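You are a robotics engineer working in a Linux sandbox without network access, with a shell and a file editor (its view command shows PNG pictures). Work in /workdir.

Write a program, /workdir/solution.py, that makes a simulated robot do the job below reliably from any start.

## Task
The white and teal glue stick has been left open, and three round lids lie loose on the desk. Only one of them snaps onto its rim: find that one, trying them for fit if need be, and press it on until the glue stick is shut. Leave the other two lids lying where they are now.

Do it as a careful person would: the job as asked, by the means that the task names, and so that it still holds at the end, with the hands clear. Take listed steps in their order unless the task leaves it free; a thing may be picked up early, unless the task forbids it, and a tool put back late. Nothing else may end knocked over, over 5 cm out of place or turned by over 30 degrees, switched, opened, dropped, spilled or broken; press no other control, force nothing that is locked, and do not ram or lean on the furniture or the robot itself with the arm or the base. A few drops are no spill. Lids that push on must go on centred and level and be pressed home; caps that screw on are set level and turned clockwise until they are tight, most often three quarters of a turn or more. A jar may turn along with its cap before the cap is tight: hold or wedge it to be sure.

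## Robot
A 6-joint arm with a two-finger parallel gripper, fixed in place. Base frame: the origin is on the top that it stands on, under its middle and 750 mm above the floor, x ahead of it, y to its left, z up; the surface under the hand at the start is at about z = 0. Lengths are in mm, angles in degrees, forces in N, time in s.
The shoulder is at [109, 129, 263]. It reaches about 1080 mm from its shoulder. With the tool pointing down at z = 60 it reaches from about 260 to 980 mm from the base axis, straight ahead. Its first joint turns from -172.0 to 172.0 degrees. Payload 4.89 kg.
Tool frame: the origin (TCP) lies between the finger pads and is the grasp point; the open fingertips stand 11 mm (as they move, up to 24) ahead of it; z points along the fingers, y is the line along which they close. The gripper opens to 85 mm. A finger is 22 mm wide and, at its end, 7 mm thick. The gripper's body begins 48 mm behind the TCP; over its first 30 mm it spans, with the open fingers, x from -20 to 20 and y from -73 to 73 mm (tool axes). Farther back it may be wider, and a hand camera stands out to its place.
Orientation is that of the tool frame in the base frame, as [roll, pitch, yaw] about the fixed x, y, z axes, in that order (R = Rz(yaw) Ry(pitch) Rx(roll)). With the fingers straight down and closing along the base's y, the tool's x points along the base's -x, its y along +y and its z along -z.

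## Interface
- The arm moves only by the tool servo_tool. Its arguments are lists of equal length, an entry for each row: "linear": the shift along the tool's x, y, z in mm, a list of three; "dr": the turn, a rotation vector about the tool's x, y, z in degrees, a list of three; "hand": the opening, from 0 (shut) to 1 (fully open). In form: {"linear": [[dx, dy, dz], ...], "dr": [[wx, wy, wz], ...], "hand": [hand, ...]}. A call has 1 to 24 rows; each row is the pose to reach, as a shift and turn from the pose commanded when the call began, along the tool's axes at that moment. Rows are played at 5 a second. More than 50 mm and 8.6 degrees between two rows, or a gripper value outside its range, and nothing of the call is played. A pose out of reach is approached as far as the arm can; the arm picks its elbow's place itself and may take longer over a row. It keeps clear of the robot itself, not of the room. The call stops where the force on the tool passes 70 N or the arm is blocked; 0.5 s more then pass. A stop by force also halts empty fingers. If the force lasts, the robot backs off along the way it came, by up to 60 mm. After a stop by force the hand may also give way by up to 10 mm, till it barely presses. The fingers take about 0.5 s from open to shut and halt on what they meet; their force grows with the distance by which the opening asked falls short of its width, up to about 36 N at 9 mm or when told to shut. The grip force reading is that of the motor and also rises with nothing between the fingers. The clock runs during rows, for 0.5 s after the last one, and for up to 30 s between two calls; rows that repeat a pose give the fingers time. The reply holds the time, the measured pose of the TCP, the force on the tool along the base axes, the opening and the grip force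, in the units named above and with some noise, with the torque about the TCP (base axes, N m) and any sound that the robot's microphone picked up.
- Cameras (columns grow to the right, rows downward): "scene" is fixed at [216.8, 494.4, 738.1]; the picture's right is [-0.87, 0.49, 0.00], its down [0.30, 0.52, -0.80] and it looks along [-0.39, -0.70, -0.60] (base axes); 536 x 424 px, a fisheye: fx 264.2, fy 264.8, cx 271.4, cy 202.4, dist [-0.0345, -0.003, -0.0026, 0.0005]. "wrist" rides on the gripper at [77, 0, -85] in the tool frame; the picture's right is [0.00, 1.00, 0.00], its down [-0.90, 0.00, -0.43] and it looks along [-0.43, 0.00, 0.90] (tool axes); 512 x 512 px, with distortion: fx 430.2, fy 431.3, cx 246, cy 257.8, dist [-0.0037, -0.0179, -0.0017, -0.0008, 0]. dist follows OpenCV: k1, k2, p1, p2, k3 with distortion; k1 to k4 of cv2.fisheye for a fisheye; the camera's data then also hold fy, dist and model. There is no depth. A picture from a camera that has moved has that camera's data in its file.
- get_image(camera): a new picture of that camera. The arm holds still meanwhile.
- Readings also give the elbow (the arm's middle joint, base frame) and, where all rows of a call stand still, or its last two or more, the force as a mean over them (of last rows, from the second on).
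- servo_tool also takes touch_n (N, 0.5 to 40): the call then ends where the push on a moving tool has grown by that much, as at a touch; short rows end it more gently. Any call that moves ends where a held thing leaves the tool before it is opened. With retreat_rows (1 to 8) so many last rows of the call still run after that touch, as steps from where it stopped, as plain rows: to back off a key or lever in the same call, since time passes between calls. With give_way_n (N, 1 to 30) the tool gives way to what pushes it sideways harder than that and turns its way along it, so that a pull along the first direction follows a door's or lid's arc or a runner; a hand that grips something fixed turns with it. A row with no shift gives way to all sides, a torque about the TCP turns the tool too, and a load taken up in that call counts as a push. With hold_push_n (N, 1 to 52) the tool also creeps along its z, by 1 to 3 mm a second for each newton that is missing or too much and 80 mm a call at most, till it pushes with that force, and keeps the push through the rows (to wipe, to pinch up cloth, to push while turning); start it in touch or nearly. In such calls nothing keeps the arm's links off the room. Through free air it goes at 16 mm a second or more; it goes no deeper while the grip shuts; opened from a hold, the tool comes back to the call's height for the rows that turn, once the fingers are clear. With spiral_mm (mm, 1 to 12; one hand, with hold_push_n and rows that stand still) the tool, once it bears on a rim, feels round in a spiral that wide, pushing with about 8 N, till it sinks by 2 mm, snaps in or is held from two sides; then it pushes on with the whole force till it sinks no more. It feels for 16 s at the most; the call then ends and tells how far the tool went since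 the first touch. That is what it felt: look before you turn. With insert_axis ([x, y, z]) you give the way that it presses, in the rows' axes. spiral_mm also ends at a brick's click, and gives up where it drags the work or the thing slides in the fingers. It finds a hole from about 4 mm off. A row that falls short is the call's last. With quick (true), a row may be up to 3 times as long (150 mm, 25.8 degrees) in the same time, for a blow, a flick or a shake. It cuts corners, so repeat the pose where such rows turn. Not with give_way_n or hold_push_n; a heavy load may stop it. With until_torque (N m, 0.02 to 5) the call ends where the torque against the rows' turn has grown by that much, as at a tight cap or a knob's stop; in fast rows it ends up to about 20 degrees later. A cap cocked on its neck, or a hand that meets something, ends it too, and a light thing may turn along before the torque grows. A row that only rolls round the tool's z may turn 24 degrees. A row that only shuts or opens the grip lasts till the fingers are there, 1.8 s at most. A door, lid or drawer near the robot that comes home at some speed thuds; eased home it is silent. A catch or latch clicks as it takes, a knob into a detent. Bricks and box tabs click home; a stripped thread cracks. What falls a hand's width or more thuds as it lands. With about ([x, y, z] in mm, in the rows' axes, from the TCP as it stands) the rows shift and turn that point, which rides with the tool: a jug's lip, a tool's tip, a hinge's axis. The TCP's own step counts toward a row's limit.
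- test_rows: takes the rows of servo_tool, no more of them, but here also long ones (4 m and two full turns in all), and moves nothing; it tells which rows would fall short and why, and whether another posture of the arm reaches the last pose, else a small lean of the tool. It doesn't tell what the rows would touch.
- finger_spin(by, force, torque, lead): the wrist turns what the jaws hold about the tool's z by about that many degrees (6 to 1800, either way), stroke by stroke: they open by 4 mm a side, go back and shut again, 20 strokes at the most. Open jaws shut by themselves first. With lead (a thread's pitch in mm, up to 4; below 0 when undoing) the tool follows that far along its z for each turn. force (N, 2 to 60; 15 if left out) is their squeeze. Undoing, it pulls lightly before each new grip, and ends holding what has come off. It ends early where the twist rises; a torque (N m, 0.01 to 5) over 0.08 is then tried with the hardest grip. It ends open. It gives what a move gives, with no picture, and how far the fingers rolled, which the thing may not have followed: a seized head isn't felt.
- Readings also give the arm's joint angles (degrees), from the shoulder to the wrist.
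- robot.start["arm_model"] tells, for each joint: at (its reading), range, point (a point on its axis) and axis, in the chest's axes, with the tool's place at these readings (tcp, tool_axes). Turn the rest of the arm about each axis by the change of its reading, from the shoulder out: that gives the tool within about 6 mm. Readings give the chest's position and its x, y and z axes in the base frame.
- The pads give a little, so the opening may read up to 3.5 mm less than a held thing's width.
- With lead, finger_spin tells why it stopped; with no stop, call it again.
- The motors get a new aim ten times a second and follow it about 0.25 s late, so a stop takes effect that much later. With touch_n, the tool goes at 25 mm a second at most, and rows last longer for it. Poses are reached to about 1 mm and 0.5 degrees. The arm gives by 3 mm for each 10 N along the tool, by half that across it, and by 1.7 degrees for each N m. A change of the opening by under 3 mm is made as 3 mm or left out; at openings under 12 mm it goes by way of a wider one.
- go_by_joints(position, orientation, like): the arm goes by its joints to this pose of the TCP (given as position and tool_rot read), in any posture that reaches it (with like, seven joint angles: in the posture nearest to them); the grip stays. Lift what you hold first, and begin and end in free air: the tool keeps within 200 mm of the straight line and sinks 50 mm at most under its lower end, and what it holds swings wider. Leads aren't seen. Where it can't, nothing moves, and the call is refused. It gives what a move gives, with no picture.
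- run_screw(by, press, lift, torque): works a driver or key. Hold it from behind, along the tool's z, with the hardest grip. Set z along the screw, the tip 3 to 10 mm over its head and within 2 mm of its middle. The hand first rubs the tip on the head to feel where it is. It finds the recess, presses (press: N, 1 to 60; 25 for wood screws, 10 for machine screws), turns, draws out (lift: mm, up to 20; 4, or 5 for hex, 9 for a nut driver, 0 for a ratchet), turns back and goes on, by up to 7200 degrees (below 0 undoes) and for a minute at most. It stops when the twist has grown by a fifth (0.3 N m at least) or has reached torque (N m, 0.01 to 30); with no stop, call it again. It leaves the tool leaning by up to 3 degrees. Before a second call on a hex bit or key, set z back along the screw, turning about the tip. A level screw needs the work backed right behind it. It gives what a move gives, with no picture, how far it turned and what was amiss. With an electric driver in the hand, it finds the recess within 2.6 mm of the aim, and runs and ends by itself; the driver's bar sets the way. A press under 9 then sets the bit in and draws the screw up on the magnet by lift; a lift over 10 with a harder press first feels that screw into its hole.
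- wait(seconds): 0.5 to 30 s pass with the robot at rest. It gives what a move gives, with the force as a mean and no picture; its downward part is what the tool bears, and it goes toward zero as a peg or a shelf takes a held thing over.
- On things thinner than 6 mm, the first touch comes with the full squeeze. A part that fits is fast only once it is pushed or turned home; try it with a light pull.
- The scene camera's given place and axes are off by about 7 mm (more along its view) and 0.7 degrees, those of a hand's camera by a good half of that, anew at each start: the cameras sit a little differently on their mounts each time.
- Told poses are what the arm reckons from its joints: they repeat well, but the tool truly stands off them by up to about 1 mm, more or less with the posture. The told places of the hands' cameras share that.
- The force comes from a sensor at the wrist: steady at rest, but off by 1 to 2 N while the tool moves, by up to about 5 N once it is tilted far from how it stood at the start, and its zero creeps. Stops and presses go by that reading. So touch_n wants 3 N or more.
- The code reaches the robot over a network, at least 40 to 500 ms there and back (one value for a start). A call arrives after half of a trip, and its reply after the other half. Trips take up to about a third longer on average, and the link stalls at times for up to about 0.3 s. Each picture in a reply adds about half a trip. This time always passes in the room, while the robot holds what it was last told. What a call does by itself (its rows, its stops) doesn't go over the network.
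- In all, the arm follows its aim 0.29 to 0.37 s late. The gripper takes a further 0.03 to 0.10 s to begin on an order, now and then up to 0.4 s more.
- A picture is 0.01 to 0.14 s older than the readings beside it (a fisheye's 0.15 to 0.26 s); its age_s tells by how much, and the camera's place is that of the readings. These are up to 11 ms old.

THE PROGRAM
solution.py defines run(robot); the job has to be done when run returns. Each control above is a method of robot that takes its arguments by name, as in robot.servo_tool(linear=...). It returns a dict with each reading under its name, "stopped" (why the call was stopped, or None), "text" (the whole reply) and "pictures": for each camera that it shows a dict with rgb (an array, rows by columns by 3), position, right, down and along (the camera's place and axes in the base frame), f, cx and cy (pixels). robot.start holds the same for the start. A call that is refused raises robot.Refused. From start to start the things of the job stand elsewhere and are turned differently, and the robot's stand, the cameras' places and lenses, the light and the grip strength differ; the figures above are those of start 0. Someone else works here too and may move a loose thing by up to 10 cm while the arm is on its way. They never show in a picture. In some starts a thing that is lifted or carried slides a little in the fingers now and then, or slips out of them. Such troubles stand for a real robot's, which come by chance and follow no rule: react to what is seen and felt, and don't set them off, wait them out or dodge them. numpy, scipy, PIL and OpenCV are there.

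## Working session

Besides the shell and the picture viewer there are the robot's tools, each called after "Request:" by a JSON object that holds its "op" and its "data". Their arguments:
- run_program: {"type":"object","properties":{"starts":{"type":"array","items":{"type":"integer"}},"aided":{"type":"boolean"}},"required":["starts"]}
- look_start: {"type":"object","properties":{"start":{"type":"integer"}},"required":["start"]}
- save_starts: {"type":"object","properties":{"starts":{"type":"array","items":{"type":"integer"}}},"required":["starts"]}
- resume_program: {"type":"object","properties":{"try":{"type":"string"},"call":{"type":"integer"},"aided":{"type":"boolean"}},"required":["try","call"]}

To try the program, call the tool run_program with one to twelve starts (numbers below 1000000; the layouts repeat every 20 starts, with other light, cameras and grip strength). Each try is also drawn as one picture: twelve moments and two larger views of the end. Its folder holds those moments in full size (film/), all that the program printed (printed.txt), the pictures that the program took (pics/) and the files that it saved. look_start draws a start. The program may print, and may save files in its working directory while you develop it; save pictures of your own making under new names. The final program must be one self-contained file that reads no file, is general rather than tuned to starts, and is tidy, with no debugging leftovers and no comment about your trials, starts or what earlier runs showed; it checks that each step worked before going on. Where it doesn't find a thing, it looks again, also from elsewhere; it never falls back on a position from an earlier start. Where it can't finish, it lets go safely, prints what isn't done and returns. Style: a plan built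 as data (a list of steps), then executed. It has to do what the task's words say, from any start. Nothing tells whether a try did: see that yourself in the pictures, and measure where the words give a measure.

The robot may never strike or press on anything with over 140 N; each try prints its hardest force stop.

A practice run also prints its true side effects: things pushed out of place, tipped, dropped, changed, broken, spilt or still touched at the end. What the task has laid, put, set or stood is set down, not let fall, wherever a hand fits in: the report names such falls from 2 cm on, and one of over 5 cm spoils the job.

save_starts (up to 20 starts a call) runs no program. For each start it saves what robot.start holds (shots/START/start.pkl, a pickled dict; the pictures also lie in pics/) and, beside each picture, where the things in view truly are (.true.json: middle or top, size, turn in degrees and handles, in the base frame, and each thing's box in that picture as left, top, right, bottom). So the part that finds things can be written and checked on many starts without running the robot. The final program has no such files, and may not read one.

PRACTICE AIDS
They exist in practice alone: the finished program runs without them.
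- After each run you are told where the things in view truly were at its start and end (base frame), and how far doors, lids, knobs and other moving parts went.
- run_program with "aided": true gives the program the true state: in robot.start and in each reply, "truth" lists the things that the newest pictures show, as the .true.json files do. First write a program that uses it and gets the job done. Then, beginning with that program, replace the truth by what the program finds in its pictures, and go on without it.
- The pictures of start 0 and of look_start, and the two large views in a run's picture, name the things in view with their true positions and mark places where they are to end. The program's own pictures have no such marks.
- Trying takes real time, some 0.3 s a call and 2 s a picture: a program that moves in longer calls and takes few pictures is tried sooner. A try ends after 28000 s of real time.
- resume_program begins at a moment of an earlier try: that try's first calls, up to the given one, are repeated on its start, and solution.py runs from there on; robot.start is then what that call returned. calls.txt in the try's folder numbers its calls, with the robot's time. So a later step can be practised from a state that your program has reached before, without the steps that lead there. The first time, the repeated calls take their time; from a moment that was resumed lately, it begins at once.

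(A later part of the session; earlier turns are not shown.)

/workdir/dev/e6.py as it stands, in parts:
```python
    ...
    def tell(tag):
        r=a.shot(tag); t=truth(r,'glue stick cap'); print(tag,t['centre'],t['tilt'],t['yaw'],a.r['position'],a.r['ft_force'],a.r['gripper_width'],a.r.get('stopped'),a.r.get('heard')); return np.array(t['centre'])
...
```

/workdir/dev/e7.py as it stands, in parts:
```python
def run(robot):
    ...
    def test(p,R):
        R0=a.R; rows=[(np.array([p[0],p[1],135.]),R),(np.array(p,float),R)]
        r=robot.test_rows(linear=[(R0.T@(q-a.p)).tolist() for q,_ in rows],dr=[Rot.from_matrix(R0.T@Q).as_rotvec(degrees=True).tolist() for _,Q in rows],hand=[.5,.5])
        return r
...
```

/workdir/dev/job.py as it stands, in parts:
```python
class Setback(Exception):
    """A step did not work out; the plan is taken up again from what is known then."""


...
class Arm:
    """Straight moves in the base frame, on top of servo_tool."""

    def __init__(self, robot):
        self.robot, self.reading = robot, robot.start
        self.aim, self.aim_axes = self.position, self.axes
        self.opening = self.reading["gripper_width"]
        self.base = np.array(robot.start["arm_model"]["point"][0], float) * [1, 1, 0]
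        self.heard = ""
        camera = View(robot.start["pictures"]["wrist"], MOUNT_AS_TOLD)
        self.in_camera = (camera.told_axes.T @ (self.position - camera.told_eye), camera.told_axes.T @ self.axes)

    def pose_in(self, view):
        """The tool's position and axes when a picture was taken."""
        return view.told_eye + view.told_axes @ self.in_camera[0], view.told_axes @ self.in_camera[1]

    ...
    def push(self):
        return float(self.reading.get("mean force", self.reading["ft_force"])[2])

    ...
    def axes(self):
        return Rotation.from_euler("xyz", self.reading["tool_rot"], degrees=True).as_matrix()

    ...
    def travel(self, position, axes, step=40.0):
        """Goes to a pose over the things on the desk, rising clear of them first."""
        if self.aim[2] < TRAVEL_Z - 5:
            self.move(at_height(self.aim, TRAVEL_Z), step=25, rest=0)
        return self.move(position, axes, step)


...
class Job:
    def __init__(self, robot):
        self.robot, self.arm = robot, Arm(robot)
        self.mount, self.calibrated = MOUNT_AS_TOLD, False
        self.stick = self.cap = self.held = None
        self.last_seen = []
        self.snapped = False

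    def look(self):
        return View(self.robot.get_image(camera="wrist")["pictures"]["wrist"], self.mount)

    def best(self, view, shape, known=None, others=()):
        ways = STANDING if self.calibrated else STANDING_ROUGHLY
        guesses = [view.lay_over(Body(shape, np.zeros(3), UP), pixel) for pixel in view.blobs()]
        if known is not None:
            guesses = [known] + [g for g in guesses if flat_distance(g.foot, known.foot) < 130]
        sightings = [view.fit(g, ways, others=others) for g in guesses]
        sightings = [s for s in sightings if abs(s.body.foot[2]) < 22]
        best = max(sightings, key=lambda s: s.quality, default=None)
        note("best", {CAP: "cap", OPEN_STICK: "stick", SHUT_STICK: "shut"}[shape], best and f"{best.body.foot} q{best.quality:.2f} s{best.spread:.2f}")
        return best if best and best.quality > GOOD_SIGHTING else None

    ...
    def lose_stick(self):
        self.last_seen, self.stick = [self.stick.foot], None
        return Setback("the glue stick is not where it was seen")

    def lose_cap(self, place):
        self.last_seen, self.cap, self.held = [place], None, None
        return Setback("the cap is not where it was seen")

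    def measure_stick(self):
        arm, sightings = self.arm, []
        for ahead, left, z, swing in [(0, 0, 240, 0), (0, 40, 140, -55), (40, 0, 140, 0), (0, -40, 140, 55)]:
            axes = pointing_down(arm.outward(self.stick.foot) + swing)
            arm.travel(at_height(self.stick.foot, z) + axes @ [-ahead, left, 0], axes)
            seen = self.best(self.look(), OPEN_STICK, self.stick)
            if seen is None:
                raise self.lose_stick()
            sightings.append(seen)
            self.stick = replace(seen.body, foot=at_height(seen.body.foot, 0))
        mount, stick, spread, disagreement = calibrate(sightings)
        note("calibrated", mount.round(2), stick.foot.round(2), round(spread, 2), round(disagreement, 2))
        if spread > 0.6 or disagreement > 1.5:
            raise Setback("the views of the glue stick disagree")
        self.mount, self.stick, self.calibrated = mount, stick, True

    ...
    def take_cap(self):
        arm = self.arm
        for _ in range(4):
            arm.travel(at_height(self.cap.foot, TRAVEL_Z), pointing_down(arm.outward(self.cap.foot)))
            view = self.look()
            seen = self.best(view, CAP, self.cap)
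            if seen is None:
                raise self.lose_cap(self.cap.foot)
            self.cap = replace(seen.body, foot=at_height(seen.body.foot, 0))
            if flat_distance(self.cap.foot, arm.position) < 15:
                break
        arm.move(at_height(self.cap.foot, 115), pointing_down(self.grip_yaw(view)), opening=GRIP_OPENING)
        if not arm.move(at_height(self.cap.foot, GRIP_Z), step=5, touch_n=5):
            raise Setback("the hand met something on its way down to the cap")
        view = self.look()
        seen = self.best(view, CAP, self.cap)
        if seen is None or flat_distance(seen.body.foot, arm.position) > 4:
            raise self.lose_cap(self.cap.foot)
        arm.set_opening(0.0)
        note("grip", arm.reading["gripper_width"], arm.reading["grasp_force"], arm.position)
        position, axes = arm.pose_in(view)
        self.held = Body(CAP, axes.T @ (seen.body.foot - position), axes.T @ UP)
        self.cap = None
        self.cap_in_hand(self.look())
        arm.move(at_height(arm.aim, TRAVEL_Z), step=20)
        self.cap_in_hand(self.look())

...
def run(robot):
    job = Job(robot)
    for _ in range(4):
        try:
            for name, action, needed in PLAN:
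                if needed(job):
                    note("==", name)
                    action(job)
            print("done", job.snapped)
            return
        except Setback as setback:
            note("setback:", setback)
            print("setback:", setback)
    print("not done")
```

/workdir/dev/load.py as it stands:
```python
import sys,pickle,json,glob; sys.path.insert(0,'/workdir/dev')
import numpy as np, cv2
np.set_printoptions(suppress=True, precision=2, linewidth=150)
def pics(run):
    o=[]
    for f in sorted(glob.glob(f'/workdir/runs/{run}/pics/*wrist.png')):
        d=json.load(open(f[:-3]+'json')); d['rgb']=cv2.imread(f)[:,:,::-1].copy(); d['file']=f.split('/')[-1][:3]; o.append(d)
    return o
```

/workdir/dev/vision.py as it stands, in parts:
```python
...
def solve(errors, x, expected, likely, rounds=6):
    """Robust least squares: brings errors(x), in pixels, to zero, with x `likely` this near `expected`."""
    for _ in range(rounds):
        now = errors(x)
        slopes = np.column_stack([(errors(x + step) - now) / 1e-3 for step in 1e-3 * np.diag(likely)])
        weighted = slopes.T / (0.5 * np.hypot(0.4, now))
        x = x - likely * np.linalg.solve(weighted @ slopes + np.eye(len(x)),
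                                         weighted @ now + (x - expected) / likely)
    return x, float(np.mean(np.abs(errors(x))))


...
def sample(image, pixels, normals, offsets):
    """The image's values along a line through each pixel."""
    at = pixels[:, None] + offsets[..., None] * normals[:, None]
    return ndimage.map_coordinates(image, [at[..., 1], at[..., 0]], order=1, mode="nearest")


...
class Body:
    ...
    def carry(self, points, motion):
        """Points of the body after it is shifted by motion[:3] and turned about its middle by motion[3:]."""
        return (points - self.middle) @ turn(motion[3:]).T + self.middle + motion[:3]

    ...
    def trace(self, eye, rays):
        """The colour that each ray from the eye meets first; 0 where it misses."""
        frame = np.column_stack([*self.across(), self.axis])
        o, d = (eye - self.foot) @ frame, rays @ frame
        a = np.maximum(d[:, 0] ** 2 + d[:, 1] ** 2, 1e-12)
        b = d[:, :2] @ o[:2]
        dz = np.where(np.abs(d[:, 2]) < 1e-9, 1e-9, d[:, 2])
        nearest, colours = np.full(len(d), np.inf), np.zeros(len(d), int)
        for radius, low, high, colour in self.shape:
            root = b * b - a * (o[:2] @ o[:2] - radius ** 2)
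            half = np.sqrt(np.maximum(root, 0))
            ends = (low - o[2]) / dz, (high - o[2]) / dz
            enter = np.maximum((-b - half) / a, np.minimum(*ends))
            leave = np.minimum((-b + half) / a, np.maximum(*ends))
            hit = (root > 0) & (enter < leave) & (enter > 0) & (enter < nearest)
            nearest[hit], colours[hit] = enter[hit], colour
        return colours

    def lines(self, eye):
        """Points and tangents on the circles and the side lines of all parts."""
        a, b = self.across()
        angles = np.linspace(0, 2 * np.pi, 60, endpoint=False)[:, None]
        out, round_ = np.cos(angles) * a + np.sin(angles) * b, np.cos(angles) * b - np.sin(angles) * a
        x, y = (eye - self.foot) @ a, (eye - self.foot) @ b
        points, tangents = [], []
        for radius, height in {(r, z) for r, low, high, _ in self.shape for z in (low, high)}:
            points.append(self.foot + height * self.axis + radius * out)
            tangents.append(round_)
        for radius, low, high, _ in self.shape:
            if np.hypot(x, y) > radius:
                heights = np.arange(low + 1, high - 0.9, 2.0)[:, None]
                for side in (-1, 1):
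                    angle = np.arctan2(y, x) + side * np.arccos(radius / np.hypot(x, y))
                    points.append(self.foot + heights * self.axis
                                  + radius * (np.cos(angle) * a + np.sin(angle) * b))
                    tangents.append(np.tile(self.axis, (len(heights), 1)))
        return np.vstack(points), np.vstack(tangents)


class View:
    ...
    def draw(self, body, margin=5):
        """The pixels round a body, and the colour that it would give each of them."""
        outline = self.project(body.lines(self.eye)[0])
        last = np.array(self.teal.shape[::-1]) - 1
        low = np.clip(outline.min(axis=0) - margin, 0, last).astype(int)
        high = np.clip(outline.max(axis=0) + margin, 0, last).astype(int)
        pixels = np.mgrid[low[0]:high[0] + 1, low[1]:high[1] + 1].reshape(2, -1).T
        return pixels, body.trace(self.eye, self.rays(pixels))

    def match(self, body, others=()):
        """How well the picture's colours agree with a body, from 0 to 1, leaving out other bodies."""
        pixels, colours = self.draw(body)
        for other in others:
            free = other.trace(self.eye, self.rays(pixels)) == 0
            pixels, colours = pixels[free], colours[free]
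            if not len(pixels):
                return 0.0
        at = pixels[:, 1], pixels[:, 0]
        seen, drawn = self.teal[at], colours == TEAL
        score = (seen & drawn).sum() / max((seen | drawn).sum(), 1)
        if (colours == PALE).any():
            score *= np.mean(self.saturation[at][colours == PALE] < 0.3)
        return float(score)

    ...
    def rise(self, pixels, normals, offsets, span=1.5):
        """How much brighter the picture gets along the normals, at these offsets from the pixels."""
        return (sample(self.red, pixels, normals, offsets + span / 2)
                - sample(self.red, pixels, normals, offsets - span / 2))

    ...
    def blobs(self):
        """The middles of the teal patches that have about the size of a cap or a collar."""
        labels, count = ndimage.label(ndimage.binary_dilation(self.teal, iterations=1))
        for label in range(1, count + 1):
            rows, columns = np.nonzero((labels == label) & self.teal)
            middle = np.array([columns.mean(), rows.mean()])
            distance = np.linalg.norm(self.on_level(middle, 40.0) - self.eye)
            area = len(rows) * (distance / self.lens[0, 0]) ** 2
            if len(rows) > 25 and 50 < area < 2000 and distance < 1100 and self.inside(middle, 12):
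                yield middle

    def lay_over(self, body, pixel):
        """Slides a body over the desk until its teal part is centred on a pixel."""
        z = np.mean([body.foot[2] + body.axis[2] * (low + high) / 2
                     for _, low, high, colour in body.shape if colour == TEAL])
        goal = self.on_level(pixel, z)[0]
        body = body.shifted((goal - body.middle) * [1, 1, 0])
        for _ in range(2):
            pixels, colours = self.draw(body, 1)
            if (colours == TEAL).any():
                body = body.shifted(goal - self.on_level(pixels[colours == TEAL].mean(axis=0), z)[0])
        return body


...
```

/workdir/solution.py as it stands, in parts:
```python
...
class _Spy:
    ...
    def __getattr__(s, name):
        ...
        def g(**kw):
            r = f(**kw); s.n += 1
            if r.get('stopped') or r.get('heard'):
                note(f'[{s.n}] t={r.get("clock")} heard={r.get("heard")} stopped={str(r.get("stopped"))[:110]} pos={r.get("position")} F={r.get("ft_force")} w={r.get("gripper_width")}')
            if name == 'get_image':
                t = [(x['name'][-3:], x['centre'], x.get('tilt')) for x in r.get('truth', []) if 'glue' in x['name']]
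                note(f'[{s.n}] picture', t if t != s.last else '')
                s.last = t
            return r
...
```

```bash
cd /workdir; cat > dev/main.py <<'E'
"""Shuts the open glue stick with the one lid that fits its rim.

The wrist camera finds the stick, and the lid that is as wide as its rim (the cap), by fitting
their shapes to the pictures. The hand takes the cap from above, measures how it sits between the
fingers, lines it up over the neck, lowers it by feel and presses until it snaps. The other lids
are only kept clear of. Lengths are in mm, angles in degrees and forces in N.
"""
from dataclasses import dataclass, replace
from typing import Callable, NamedTuple

import cv2
import numpy as np
from scipy import ndimage
from scipy.spatial.transform import Rotation

ORIGIN = np.zeros(3)
UP = np.array([0.0, 0.0, 1.0])

# Round things are stacks of cylinders: (radius, from height, to height, colour).
PALE, TEAL = 1, 2
CAP_RADIUS, CAP_HEIGHT, LID_HEIGHT = 12.7, 35.5, 15.0
RIM_Z, NECK_TOP_Z, GLUE_TOP_Z = 62.2, 74.4, 82.0
CAP = ((CAP_RADIUS, 0.0, CAP_HEIGHT - 1, TEAL), (CAP_RADIUS - 0.4, CAP_HEIGHT - 1, CAP_HEIGHT, TEAL))
BARREL = ((12.25, 0.0, 58.7, PALE), (12.25, 58.7, RIM_Z, TEAL))
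OPEN_STICK = BARREL + ((9.7, RIM_Z, NECK_TOP_Z, TEAL), (8.15, NECK_TOP_Z, GLUE_TOP_Z, PALE))
SHUT_STICK = BARREL + tuple((r, RIM_Z + low, RIM_Z + high, c) for r, low, high, c in CAP)

# The camera's shift and turn from its told place, and the pixels by which blur eats into a dark outline.
MOUNT_AS_TOLD = np.array([0, 0, 0, 0, 0, 0, 0.6])
GOOD_SIGHTING, GOOD_CLOSE_UP = 0.2, 0.3

# How far off a guess is likely to be. Each row is a motion: a shift and a turn.
ON_DESK = np.diag([10.0, 10, 1, 0, 0, 0])[:3]
NEAR_DESK = np.diag([10.0, 10, 5, 0, 0, 15])[[0, 1, 2, 5]]
ANY_POSE = np.diag([10.0, 10, 10, 10, 10, 15])
BETWEEN_PADS = np.diag([3.0, 1, 5, 0, 5, 0])[[0, 1, 2, 4]]

# The hand. Its boxes, in tool axes, hold the fingers, the body, and the wrist with the camera.
FULL_OPENING, GRIP_OPENING = 85.0, 48.0
FINGERTIP, WRIST_LENGTH = 24.0, 242.0
HAND_BOXES = (((-11, -33, -10), (11, 33, FINGERTIP)),
              ((-20, -73, -78), (20, 73, -10)),
              ((-45, -45, -300), (100, 45, -75)))
TRAVEL_Z = 145.0
CAMERA_LOW_LEAN, CAMERA_HIGH_LEAN = 35.0, -55.0
LIGHT_TOUCH, PRESS_IN_GRIP, PRESS_ON_TOP = 3.5, 22.0, 28.0
GIVE_PER_NEWTON = 0.3

# Places to look from: (bearing, distance) from the arm's first axis.
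SURVEY = ((0, 340), (-45, 340), (35, 340), (-85, 340), (0, 620), (-40, 620), (25, 620))
# Where to aim beside the neck's middle while the cap catches on it: (distance, bearing).
FEELERS = ((0, 0), (0, 0)) + tuple((far, way) for far in (0.7, 1.4) for way in (0, 180, 120, 300, 60, 240))
ATTEMPTS = 10


# ---------------------------------------------------------------------------------------- geometry

def unit(v):
    return v / np.linalg.norm(v, axis=-1, keepdims=True)


def turn(rotvec):
    return Rotation.from_rotvec(rotvec, degrees=True).as_matrix()


def heading(angle):
    return np.array([np.cos(np.radians(angle)), np.sin(np.radians(angle)), 0.0])


def bearing(v):
    return float(np.degrees(np.arctan2(v[1], v[0])))


def at_height(point, z):
    return np.array([point[0], point[1], z], float)


def flat_distance(a, b):
    return float(np.hypot(*(a - b)[:2]))


def pointing_down(yaw, lean=0.0):
    """Tool axes with the fingers down and the camera looking along `yaw`; `lean` tips the fingers that way."""
    return turn(yaw * UP) @ turn([0, -lean, 0]) @ np.diag([-1.0, 1.0, -1.0])


def gap_to_hand(points, position, axes):
    """The least distance between some points and the hand in a pose."""
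    local = (points - position) @ axes
    return min(np.linalg.norm(local - np.clip(local, low, high), axis=1).min(initial=np.inf)
               for low, high in HAND_BOXES)


@dataclass(frozen=True, eq=False)
class Body:
    """A round thing: its shape, the middle of its foot (the cap's foot is its mouth), and its axis."""
    shape: tuple
    foot: np.ndarray
    axis: np.ndarray

    @property
    def middle(self):
        return self.foot + self.axis * self.shape[-1][2] / 2

    @property
    def tilt(self):
        return float(np.degrees(np.arccos(np.clip(self.axis[2], -1, 1))))

    def shifted(self, by):
        return replace(self, foot=self.foot + by)

    def flipped(self):
        return Body(self.shape, 2 * self.middle - self.foot, -self.axis)

    def in_frame(self, position, axes):
        return Body(self.shape, axes.T @ (self.foot - position), axes.T @ self.axis)

    def from_frame(self, position, axes):
        return Body(self.shape, position + axes @ self.foot, axes @ self.axis)

    def carry(self, points, motion):
        """Points of the body after it is shifted by motion[:3] and turned about its middle by motion[3:]."""
        return (points - self.middle) @ turn(motion[3:]).T + self.middle + motion[:3]

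    def moved(self, motion):
        return Body(self.shape, self.carry(self.foot, motion), turn(motion[3:]) @ self.axis)

    def spokes(self, eye, angles):
        """Unit vectors square to the axis, at these angles from the side that faces the eye."""
        side = unit(np.cross(self.axis, eye - self.foot) + 1e-9)
        angles = np.radians(angles)[:, None]
        return np.cos(angles) * np.cross(side, self.axis) + np.sin(angles) * side

    def trace(self, eye, rays):
        """The colour that each ray from the eye meets first; 0 where it misses."""
        frame = np.column_stack([*self.spokes(eye, [0, 90]), self.axis])
        start, way = (eye - self.foot) @ frame, rays @ frame
        a = np.maximum(way[:, 0] ** 2 + way[:, 1] ** 2, 1e-12)
        b = way[:, :2] @ start[:2]
        climb = np.where(np.abs(way[:, 2]) < 1e-9, 1e-9, way[:, 2])
        nearest, colours = np.full(len(way), np.inf), np.zeros(len(way), int)
        for radius, low, high, colour in self.shape:
            root = b * b - a * (start[:2] @ start[:2] - radius ** 2)
            half = np.sqrt(np.maximum(root, 0))
            ends = (low - start[2]) / climb, (high - start[2]) / climb
            enter = np.maximum((-b - half) / a, np.minimum(*ends))
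            leave = np.minimum((-b + half) / a, np.maximum(*ends))
            hit = (root > 0) & (enter < leave) & (enter > 0) & (enter < nearest)
            nearest[hit], colours[hit] = enter[hit], colour
        return colours

    def lines(self, eye):
        """Points and tangents on the circles and the side lines of all parts."""
        spokes = self.spokes(eye, np.arange(0, 360, 6))
        distance = (eye - self.foot) @ spokes[0]
        points, tangents = [], []
        for radius, height in {(r, z) for r, low, high, _ in self.shape for z in (low, high)}:
            points.append(self.foot + height * self.axis + radius * spokes)
            tangents.append(np.cross(self.axis, spokes))
        for radius, low, high, _ in self.shape:
            if distance > radius:
                heights = np.arange(low + 1, high - 0.9, 2.0)[:, None]
                angle = np.degrees(np.arccos(radius / distance))
                for spoke in self.spokes(eye, [-angle, angle]):
                    points.append(self.foot + heights * self.axis + radius * spoke)
                    tangents.append(np.tile(self.axis, (len(heights), 1)))
        return np.vstack(points), np.vstack(tangents)


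# ------------------------------------------------------------------------------------------ vision

def sample(image, pixels, normals, offsets):
    """The image's values along a line through each pixel."""
    at = pixels[:, None] + offsets[..., None] * normals[:, None]
    return ndimage.map_coordinates(image, [at[..., 1], at[..., 0]], order=1, mode="nearest")


class View:
    """A wrist picture, with the camera's place corrected by `mount`."""

    def __init__(self, picture, mount):
        self.told_eye = np.array(picture["position"], float)
        self.told_axes = Rotation.from_matrix(
            np.column_stack([picture[key] for key in ("right", "down", "along")])).as_matrix()
        self.lens = np.array([[picture["f"], 0, picture["cx"]],
                              [0, picture.get("fy", picture["f"]), picture["cy"]], [0, 0, 1.0]])
        self.dist = np.array(picture.get("dist", np.zeros(5)), float)
        self.set_mount(mount)

        rgb = picture["rgb"].astype(np.float32)
        brightest = rgb.max(axis=2)
        grey = rgb[(np.ptp(rgb, axis=2) < 0.2 * brightest) & (rgb.min(axis=2) > 60) & (brightest < 250)]
        if len(grey) > 0.1 * brightest.size:
            rgb /= np.median(grey / grey.mean(axis=1, keepdims=True), axis=0)
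        self.red = cv2.GaussianBlur(rgb[..., 0], (0, 0), 0.6)
        smooth = cv2.GaussianBlur(rgb, (0, 0), 1.0)
        r, g, b = np.moveaxis(smooth, 2, 0)
        self.value = smooth.max(axis=2)
        self.saturation = np.ptp(smooth, axis=2) / (self.value + 10)
        self.teal = (g - r > 0.24 * g + 3) & (np.abs(b - 1.05 * g) < 0.33 * (g - r) + 2)
        self.last_pixel = np.array(brightest.shape[::-1]) - 1

    def set_mount(self, mount):
        self.eye = self.told_eye + self.told_axes @ mount[:3]
        self.axes = self.told_axes @ turn(mount[3:6])
        self.blur = mount[6]

    def project(self, points):
        local = (np.atleast_2d(points) - self.eye) @ self.axes
        x, y = np.clip(local[:, :2] / np.maximum(local[:, 2:], 1.0), -1.2, 1.2).T
        k1, k2, p1, p2, k3 = self.dist
        r2 = x * x + y * y
        scale = 1 + r2 * (k1 + r2 * (k2 + r2 * k3))
        bent = np.column_stack([x * scale + 2 * p1 * x * y + p2 * (r2 + 2 * x * x),
                                y * scale + 2 * p2 * x * y + p1 * (r2 + 2 * y * y)])
        return bent * np.diag(self.lens)[:2] + self.lens[:2, 2]

    def rays(self, pixels):
        flat = cv2.undistortPoints(np.asarray(pixels, float).reshape(-1, 1, 2), self.lens, self.dist)
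        return np.column_stack([flat[:, 0], np.ones(len(flat))]) @ self.axes.T

    def on_level(self, pixels, z):
        rays = self.rays(pixels)
        return self.eye + rays * ((z - self.eye[2]) / np.minimum(rays[:, 2:], -1e-3))

    def inside(self, pixels, margin=0):
        return np.all((pixels >= margin) & (pixels <= self.last_pixel - margin), axis=-1)

    def read(self, image, points):
        """An image's values at some points of the room."""
        columns, rows = np.clip(np.rint(self.project(points)), 0, self.last_pixel).astype(int).T
        return image[rows, columns]

    def blobs(self):
        """The middles of the teal patches that have about the size of a cap or a collar."""
        labels, count = ndimage.label(ndimage.binary_dilation(self.teal))
        for label in range(1, count + 1):
            rows, columns = np.nonzero((labels == label) & self.teal)
            middle = np.array([columns.mean(), rows.mean()])
            distance = np.linalg.norm(self.on_level(middle, 40.0) - self.eye)
            area = len(rows) * (distance / self.lens[0, 0]) ** 2
            if len(rows) > 25 and 50 < area < 2500 and distance < 1100 and self.inside(middle, 12):
                yield middle

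    def other_lids(self):
        """Points on the coloured things that are not teal, all taken to be as high as a lid."""
        rows, columns = np.nonzero(((self.saturation > 0.4) & (self.value > 35) & ~self.teal)[::4, ::4])
        if not len(rows):
            return np.zeros((0, 3))
        return self.on_level(4.0 * np.column_stack([columns, rows]), LID_HEIGHT)

    def is_bare(self, spot):
        """Whether nothing but the plain desk is seen round a spot."""
        points = spot + np.mgrid[-36:37:6, -36:37:6, 0:1].reshape(3, -1).T
        return bool(self.inside(self.project(points)).all()
                    and self.read(self.saturation, points).max() < 0.18
                    and self.read(self.value, points).min() > 0.5 * np.median(self.value))

    def draw(self, body, margin=5):
        """The pixels round a body, and the colour that it would give each of them."""
        outline = self.project(body.lines(self.eye)[0])
        low = np.clip(outline.min(axis=0) - margin, 0, self.last_pixel).astype(int)
        high = np.clip(outline.max(axis=0) + margin, 0, self.last_pixel).astype(int)
        pixels = np.mgrid[low[0]:high[0] + 1, low[1]:high[1] + 1].reshape(2, -1).T
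        return pixels, body.trace(self.eye, self.rays(pixels))

    def lay_over(self, body, pixel):
        """Slides a body over the desk until its teal part is centred on a pixel."""
        z = np.mean([body.foot[2] + body.axis[2] * (low + high) / 2
                     for _, low, high, colour in body.shape if colour == TEAL])
        goal = self.on_level(pixel, z)[0]
        body = body.shifted(at_height(goal - body.middle, 0))
        for _ in range(2):
            pixels, colours = self.draw(body, 1)
            if (colours == TEAL).any():
                body = body.shifted(goal - self.on_level(pixels[colours == TEAL].mean(axis=0), z)[0])
        return body

    def match(self, body, others=()):
        """How well the picture's colours agree with a body, from 0 to 1, leaving out other bodies."""
        pixels, colours = self.draw(body)
        free, rays = np.ones(len(pixels), bool), self.rays(pixels)
        for other in others:
            free &= other.trace(self.eye, rays) == 0
        at, colours = (pixels[free, 1], pixels[free, 0]), colours[free]
        seen, drawn = self.teal[at], colours == TEAL
        score = (seen & drawn).sum() / max((seen | drawn).sum(), 1)
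        if (colours == PALE).any():
            score *= np.mean(self.saturation[at][colours == PALE] < 0.3)
        return float(score)

    def shade_of_foot(self, cap):
        """How bright the foot of a cap is, as a share of its brighter parts."""
        disc = cap.foot + np.vstack([radius * cap.spokes(self.eye, np.arange(0, 360, 20)) for radius in (3, 5, 7)])
        pixels, colours = self.draw(cap, 0)
        whole = self.value[pixels[:, 1], pixels[:, 0]][colours == TEAL]
        return float(np.median(self.read(self.value, disc)) / np.percentile(whole, 75))

    def rise(self, pixels, normals, offsets, span):
        """How much brighter the picture gets along the normals, at these offsets from the pixels."""
        return (sample(self.red, pixels, normals, offsets + span / 2)
                - sample(self.red, pixels, normals, offsets - span / 2))

    def steepest(self, pixels, normals):
        """The exact places of the edges that lie near some pixels."""
        window = np.arange(-2.0, 2.1, 0.25)
        for _ in range(2):
            rise = self.rise(pixels, normals, window, 1.0)
            weights = np.maximum(rise - 0.3 * rise.max(axis=1, keepdims=True), 0) + 1e-6
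            pixels = pixels + (weights @ window / weights.sum(axis=1))[:, None] * normals
        return pixels

    def outline(self, body, reach, others=()):
        """Finds the teal outline of a body within `reach` pixels of where it is expected."""
        points, tangents = body.lines(self.eye)
        pixels = self.project(points)
        normals = unit((self.project(points + 0.1 * tangents) - pixels)[:, ::-1] * [1, -1] + 1e-9)
        steps = np.array([-2.5, -1.2, -0.25, 0.25, 1.2, 2.5])
        rays = self.rays(pixels[:, None] + steps[:, None] * normals[:, None])
        drawn = body.trace(self.eye, rays).reshape(len(points), -1) == TEAL
        outward, inward = np.all(drawn == (steps < 0), axis=1), np.all(drawn == (steps > 0), axis=1)
        normals[inward] *= -1
        keep = (outward | inward) & self.inside(pixels, 4)
        for other in others:
            keep &= ~other.trace(self.eye, rays).reshape(len(points), -1).any(axis=1)

        offsets, teal = np.arange(-reach, reach + 0.1, 0.25), self.teal.astype(np.float32)
        rise = self.rise(pixels, normals, offsets, 1.5)
        rise *= sample(teal, pixels, normals, offsets - 2.0) > 0.5
        rise *= sample(teal, pixels, normals, offsets + 2.5) < 0.5
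        found = self.steepest(pixels + offsets[rise.argmax(axis=1), None] * normals, normals)
        good = keep & (rise.max(axis=1) > 6)
        return Outline(self, points[good], normals[good], found[good], good.sum() / max(keep.sum(), 1))

    def arc(self, centre, points, reach):
        """Finds an arc round `centre` that is darker inside, within `reach` pixels of where it is expected."""
        pixels = self.project(points)
        normals = unit(np.gradient(pixels, axis=0)[:, ::-1] * [1, -1] + 1e-9)
        normals *= np.copysign(1, np.sum(normals * (pixels - self.project(centre))))
        way, offsets = unit(normals.mean(axis=0)), np.arange(-reach, reach + 0.1, 0.5)
        rise = self.rise(pixels, way[None], offsets, 3.0).mean(axis=0)
        innermost = np.argmax((rise >= 0.5 * rise.max()) & (rise == ndimage.maximum_filter1d(rise, 9)))
        return Outline(self, points, normals, self.steepest(pixels + offsets[innermost] * way, normals), 1.0)


class Outline(NamedTuple):
    """Points of a body, the pixels where a view shows them, and the share of them that was found."""
    view: View
    points: np.ndarray
    normals: np.ndarray
    pixels: np.ndarray
    share: float

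    def misfit(self, points):
        return np.sum((self.view.project(points) - self.pixels) * self.normals, axis=1) - self.view.blur


class Sighting(NamedTuple):
    """A fitted body, and how well it fits, from 0 to 1."""
    body: Body
    quality: float


def solve(errors, expected, likely, start, rounds=6):
    """Robust least squares: brings errors(x), in pixels, to zero, with x `likely` this near `expected`."""
    x = start
    for _ in range(rounds):
        now = errors(x)
        slopes = np.column_stack([(errors(x + step) - now) / 1e-3 for step in 1e-3 * np.diag(likely)])
        weighted = slopes.T / (0.5 * np.hypot(0.4, now))
        x = x - likely * np.linalg.solve(weighted @ slopes + np.eye(len(x)),
                                         weighted @ now + (x - expected) / likely)
    return x, float(np.mean(np.abs(errors(x))))


def settle(body, outlines, ways, gone):
    """How far to move a body along each way to lie on its outlines, and the misfit that is left."""
    def errors(x):
        return np.concatenate([line.misfit(body.carry(line.points, x @ ways)) for line in outlines])

    return solve(errors, -gone, np.ones(len(ways)), np.zeros(len(ways)))


def fit(views, body, ways, others=(), reaches=(7, 4, 2)):
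    """Moves a body onto its outline in one or more views."""
    gone = np.zeros(len(ways))
    for reach in reaches:
        outlines = [view.outline(body, reach, others) for view in views]
        if min(len(line.points) for line in outlines) < 10:
            return Sighting(body, 0.0)
        step, misfit = settle(body, outlines, ways, gone)
        gone, body = gone + step, body.moved(step @ ways)
    return Sighting(body, min(line.view.match(body, others) * line.share for line in outlines) * np.exp(-misfit))


def fit_between_pads(view, cap, axes):
    """Fits the held cap by the arcs that stand clear of the fingers: its mouth, and both edges of its top."""
    ways = BETWEEN_PADS @ np.kron(np.eye(2), axes.T)
    for reaches in ((36, 36), (4, 4, 24), (4, 4, 8), (3, 3, 3), (1, 1, 1)):
        spokes, top = cap.spokes(view.eye, np.arange(-48, 49, 3)), cap.flipped().foot
        circles = (cap.foot, CAP_RADIUS), (top, 0.4 - CAP_RADIUS), (top, CAP_RADIUS - 0.6)
        arcs = [view.arc(centre, centre + radius * spokes, reach)
                for (centre, radius), reach in zip(circles, reaches)]
        step, misfit = settle(cap, arcs, ways, np.zeros(len(ways)))
        cap = cap.moved(step @ ways)
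    return Sighting(cap, view.match(cap) * np.exp(-misfit))


def mouth_as_foot(views, cap):
    """Turns a fitted cap end for end where needed, so that its foot is the dark, hollow end."""
    view, cap = min(((view, end) for view in views for end in (cap, cap.flipped())),
                    key=lambda pair: unit(pair[0].eye - pair[1].foot) @ pair[1].axis)
    return cap if view.shade_of_foot(cap) < 0.6 else cap.flipped()


def calibrate(views, bodies):
    """Finds the camera's mount and the place of one standing body, as it was fitted in several views.

    Also tells whether the views agree on them.
    """
    outlines = [view.outline(body, 2) for view, body in zip(views, bodies)]
    expected = np.r_[MOUNT_AS_TOLD, bodies[0].foot[:2], np.zeros(3 * len(views))]
    likely = np.r_[4, 4, 7, 0.5, 0.5, 0.5, 0.3, 50, 50, np.full(3 * len(views), 0.15)]

    def errors(x):
        for view in views:
            view.set_mount(x[:7])
        return np.concatenate([line.misfit(line.points - body.foot + at_height(x[7:9], 0) + shake)
                               for line, body, shake in zip(outlines, bodies, x[9:].reshape(-1, 3))])

    x, misfit = solve(errors, expected, likely, expected, rounds=12)
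    return x[:7], at_height(x[7:9], 0), misfit < 0.6 and np.abs(x[9:]).max() < 1.5


# --------------------------------------------------------------------------------------------- arm

class Setback(Exception):
    """A step did not work out; the plan is taken up again from what is known then."""


class Arm:
    """Straight moves in the base frame, on top of servo_tool."""

    def __init__(self, robot):
        self.robot, self.reading = robot, robot.start
        self.aim, self.aim_axes, self.opening = self.position, self.axes, FULL_OPENING
        self.first_axis = at_height(robot.start["arm_model"]["point"][0], 0)
        self.idle_push = self.push
        camera = View(robot.start["pictures"]["wrist"], MOUNT_AS_TOLD)
        self.in_camera = camera.told_axes.T @ (self.position - camera.told_eye), camera.told_axes.T @ self.axes

    @property
    def position(self):
        return np.array(self.reading["position"], float)

    @property
    def axes(self):
        return Rotation.from_euler("xyz", self.reading["tool_rot"], degrees=True).as_matrix()

    @property
    def push(self):
        return float(self.reading.get("mean force", self.reading["ft_force"])[2])

    @property
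    def grips_cap(self):
        return abs(self.reading["gripper_width"] + 1 - 2 * CAP_RADIUS) < 4

    @property
    def heard_snap(self):
        return "snap" in str(self.reading.get("heard"))

    def pose_in(self, view):
        """The tool's position and axes when a picture was taken."""
        return view.told_eye + view.told_axes @ self.in_camera[0], view.told_axes @ self.in_camera[1]

    def outward(self, point):
        return bearing(point - self.first_axis)

    def way_to(self, position, axes):
        """The shift and the turn from the commanded pose to another, in the tool's axes."""
        return (self.aim_axes.T @ (position - self.aim),
                Rotation.from_matrix(self.aim_axes.T @ axes).as_rotvec(degrees=True))

    def reaches(self, position, axes):
        """Whether the arm can come down to a pose from above."""
        ways = [self.way_to(point, axes) for point in (at_height(position, TRAVEL_Z), position)]
        reply = self.robot.test_rows(linear=[shift.tolist() for shift, _ in ways],
                                     dr=[twist.tolist() for _, twist in ways], hand=[1.0, 1.0])
        return not reply.get("would fall short")

    def play(self, position, axes, step, rest=1, **options):
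        """Goes straight to a pose in rows of `step` mm, then rests for some rows. Tells whether it got there."""
        while True:
            shift, twist = self.way_to(position, axes)
            count = np.ceil(max(1, np.linalg.norm(shift) / step, np.linalg.norm(twist) / 8))
            shares = np.minimum(np.arange(1, count + rest + 1) / count, 1)[:24, None]
            self.reading = self.robot.servo_tool(linear=(shares * shift).tolist(), dr=(shares * twist).tolist(),
                                                 hand=[self.opening / FULL_OPENING] * len(shares), **options)
            self.aim = self.aim + self.aim_axes @ (shares[-1] * shift)
            self.aim_axes = self.aim_axes @ turn(shares[-1] * twist)
            lag = np.linalg.norm(self.aim - self.position) - GIVE_PER_NEWTON * abs(self.push)
            if self.reading["stopped"] or lag > 5:
                self.aim, self.aim_axes = self.position, self.axes
                return False
            if shares[-1, 0] == 1:
                return True

    def move(self, position, axes=None, step=40.0, rest=1):
        if not self.play(position, self.aim_axes if axes is None else axes, step, rest):
            raise Setback(f"a move ended early ({self.reading['stopped'] or 'out of reach'})")

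    def feel(self, position, step, force=LIGHT_TOUCH):
        """Goes toward a position until the push has grown by `force`. Tells whether it met something."""
        self.idle_push = self.push
        return not self.play(position, self.aim_axes, step, touch_n=force)

    def ease_off(self):
        """Rises until the hand no longer presses on what it felt."""
        for _ in range(5):
            if self.push - self.idle_push < 1.3:
                return
            self.move(self.aim + GIVE_PER_NEWTON * (self.push - self.idle_push) * UP, step=3, rest=2)

    def set_opening(self, opening):
        if opening != self.opening:
            self.opening = opening
            self.play(self.aim, self.aim_axes, step=1)

    def nudge(self, point, by):
        """Shifts a point of the tool sideways; over a small way by swinging the wrist, which is finer."""
        if np.linalg.norm(by) > 1.3:
            self.move(self.aim + by)
        else:
            wrist = self.aim - WRIST_LENGTH * self.aim_axes[:, 2]
            lever = point - wrist
            swing = turn(np.degrees(np.cross(lever, by) / (lever @ lever)))
            self.move(wrist + swing @ (self.aim - wrist), swing @ self.aim_axes)

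    def rise(self):
        if self.aim[2] < TRAVEL_Z - 15:
            self.move(at_height(self.aim, TRAVEL_Z), step=20)

    def travel(self, position, axes, step=40.0):
        """Goes to a pose over the things on the desk, rising clear of them first."""
        self.rise()
        self.move(position, axes, step)


# --------------------------------------------------------------------------------------------- job

class Job:
    """What is known of the glue stick and its cap, and the steps that work on them."""

    def __init__(self, robot):
        self.robot, self.arm = robot, Arm(robot)
        self.mount, self.calibrated = MOUNT_AS_TOLD, False
        self.stick = None       # in the base frame
        self.cap = None         # in the base frame, while it is loose
        self.held = None        # in the tool frame, while it is in the hand
        self.last_seen = []     # places to search first
        self.ruled_out = []     # places where a closer look found nothing
        self.snapped = False

    # Seeing

    def look(self):
        return View(self.robot.get_image(camera="wrist")["pictures"]["wrist"], self.mount)

    def look_at(self, point, swing=0.0, z=TRAVEL_Z, short=30.0, aside=0.0):
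        """A view of a point, with the hand turned by `swing`, stopped `short` of it and set `aside`."""
        axes = pointing_down(self.arm.outward(point) + swing)
        self.arm.travel(at_height(point, z) + axes @ [short, aside, 0], axes)
        return self.look()

    def sightings(self, view, models, known, ways, others):
        """Fits the models to the teal patches, those near a known body if there is one. The best comes first."""
        guesses = [view.lay_over(model, pixel) for pixel in view.blobs() for model in models]
        if known:
            guesses = [known] + [guess for guess in guesses if flat_distance(guess.foot, known.foot) < 150]
        else:
            guesses = [guess for guess in guesses
                       if all(flat_distance(guess.middle, place) > 30 for place in self.ruled_out)]
        fitted = [(guess, fit([view], guess, ways, others)) for guess in guesses]
        return sorted((seen for guess, seen in fitted
                       if seen.quality > GOOD_SIGHTING and abs(seen.body.foot[2] - guess.foot[2]) < 22),
                      key=lambda seen: -seen.quality)

    def see_stick(self, view, shape=OPEN_STICK, others=()):
        """Notes where a view shows the glue stick. Gives the fitted body, or None if it isn't seen."""
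        found = self.sightings(view, [Body(shape, ORIGIN, UP)], self.stick and replace(self.stick, shape=shape),
                               ON_DESK if self.calibrated else NEAR_DESK, others)
        if not found:
            return None
        self.stick = Body(BARREL, at_height(found[0].body.foot, 0), UP)
        return found[0].body

    def see_cap(self, view):
        """The ways in which a view may show the loose cap: standing, lying, or on the glue stick."""
        models = [Body(CAP, ORIGIN, UP)] + [Body(CAP, CAP_RADIUS * UP, heading(a)) for a in range(0, 180, 30)]
        others = [self.stick] if self.stick else []
        found = self.sightings(view, models, self.cap, NEAR_DESK, others)
        found += [fit([view], Body(CAP, stick.foot + z * UP, UP), NEAR_DESK, others, (12, 7, 4, 2))
                  for stick in others for z in (RIM_Z, NECK_TOP_Z)]
        return sorted((seen for seen in found if seen.quality > GOOD_SIGHTING), key=lambda seen: -seen.quality)

    def see_held_cap(self, view):
        """Measures how the cap sits between the fingers, and gives it in the base frame."""
        if not self.arm.grips_cap:
            raise Setback("the cap has left the fingers")
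        position, axes = self.arm.pose_in(view)
        seen = fit_between_pads(view, self.held.from_frame(position, axes), axes)
        if seen.quality < GOOD_CLOSE_UP:
            self.put_down()
            raise Setback("the cap sat askew between the fingers")
        self.held = seen.body.in_frame(position, axes)
        return seen.body

    def offset_from_neck(self, view, cap):
        """The level way from the held cap's mouth to the middle of the glue stick's neck."""
        if not self.see_stick(view, others=[cap]):
            self.miss_stick()
        return at_height(self.stick.foot - cap.foot, 0)

    def miss_stick(self):
        self.last_seen, self.stick = [self.stick.foot], None
        self.ruled_out += self.last_seen
        raise Setback("the glue stick is not where it was seen")

    def miss_cap(self):
        self.last_seen, self.cap = [self.cap.middle], None
        self.ruled_out += self.last_seen
        raise Setback("the cap is not where it was seen")

    @property
    def cap_is_seated(self):
        return flat_distance(self.cap.foot, self.stick.foot) < 4 and abs(self.cap.foot[2] - RIM_Z) < 5

    # Handling

    def room(self, lids, position, axes):
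        """How far the hand in a pose stays from the other lids and from the glue stick."""
        gaps = [gap_to_hand(lids, position, axes)]
        if self.stick:
            barrel = self.stick.foot + np.linspace(0, GLUE_TOP_Z - CAP_RADIUS, 9)[:, None] * UP
            gaps.append(gap_to_hand(barrel, position, axes) - CAP_RADIUS)
        return min(gaps)

    def choose(self, poses, rooms, enough):
        """The number of the first pose in reach that has room enough, or else of the one with the most."""
        for number in np.argsort(-np.minimum(rooms, enough), kind="stable")[:20]:
            if self.arm.reaches(*poses[number]):
                return number
        raise Setback("the arm does not reach there")

    def grip(self, position, axes):
        """Comes down round the cap, looks that it is still there, grips it and lifts it."""
        arm = self.arm
        arm.set_opening(GRIP_OPENING)
        arm.travel(at_height(position, TRAVEL_Z), axes)
        if arm.feel(position, step=5, force=5):
            raise Setback("the hand met something on its way down to the cap")
        view = self.look()
        if view.match(self.cap, [self.stick]) < GOOD_CLOSE_UP:
            raise Setback("the cap is not between the fingers")
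        arm.set_opening(0.0)
        if not arm.grips_cap:
            raise Setback("the fingers did not close on the cap")
        cap = self.cap.in_frame(*arm.pose_in(view))
        axis = unit(cap.axis * [1, 0, 1])
        self.held, self.cap = Body(CAP, cap.middle * [1, 0, 1] - axis * CAP_HEIGHT / 2, axis), None
        arm.rise()

    def put_down(self, lean=0.0):
        """Sets the held cap down on a bare spot, where the hand has room to lean either way, and lets go."""
        arm, here = self.arm, at_height(self.arm.aim, 0)
        view = self.look_at(here, z=280, short=0)
        lids = view.other_lids()
        spots = sorted(here + np.mgrid[-150:151:30, -150:151:30, 0:1].reshape(3, -1).T,
                       key=lambda spot: flat_distance(spot, here))
        poses, rooms = [], []
        for spot in filter(view.is_bare, spots):
            for yaw in arm.outward(spot) + np.array([-70, 70]):
                axes = pointing_down(yaw, lean)
                middle, (x, y, z) = axes @ self.held.middle, axes @ self.held.axis
                poses.append((spot - middle + (abs(z) * CAP_HEIGHT / 2 + np.hypot(x, y) * CAP_RADIUS) * UP, axes))
                rooms.append(min(self.room(lids, poses[-1][0], pointing_down(yaw, other))
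                                 for other in (CAMERA_LOW_LEAN, CAMERA_HIGH_LEAN)))
        position, axes = poses[self.choose(poses, rooms, 20)]
        arm.travel(at_height(position, TRAVEL_Z), axes, step=25)
        arm.feel(position - 8 * UP, step=4)
        self.let_go()

    def hover(self):
        """Holds the cap level over the glue stick. Gives the cap and the small offset that is left."""
        arm = self.arm
        for _ in range(5):
            axes = pointing_down(arm.outward(self.stick.foot))
            axes = turn(np.degrees(np.cross(axes @ self.held.axis, UP))) @ axes
            arm.travel(at_height(self.stick.foot, GLUE_TOP_Z + 26) - axes @ self.held.foot, axes, step=25)
            view = self.look()
            cap = self.see_held_cap(view)
            offset = self.offset_from_neck(view, cap)
            if np.linalg.norm(offset) < 2.5 and cap.tilt < 2:
                return cap, offset
        raise Setback("the cap does not line up with the glue stick")

    # Steps

    def make_ready(self):
        """Lifts the hand clear of the desk, open unless it still holds the cap."""
        arm = self.arm
        if self.held and not arm.grips_cap:
            self.held, self.last_seen = None, [arm.position]
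        if self.held is None:
            arm.set_opening(max(arm.opening, GRIP_OPENING))
        arm.rise()
        if self.held is None:
            arm.set_opening(FULL_OPENING)

    def search(self):
        """Looks where a missing thing was last, then from all the survey's places, until both are known."""
        arm = self.arm
        poses = [(at_height(place, 300), pointing_down(arm.outward(place), -10)) for place in self.last_seen]
        poses += [(arm.first_axis + distance * heading(angle) + 360 * UP, pointing_down(angle, -3))
                  for angle, distance in SURVEY]
        self.last_seen = []
        for position, axes in poses:
            arm.rise()
            arm.play(position, axes, step=40)
            view = self.look()
            if self.stick is None:
                self.see_stick(view)
            if not (self.cap or self.held) and (found := self.see_cap(view)):
                self.cap = found[0].body
            if self.stick and (self.cap or self.held):
                return
        self.ruled_out = []
        raise Setback("no lid as wide as the rim is in view" if self.stick else "the glue stick is not in view")

    def measure_stick(self):
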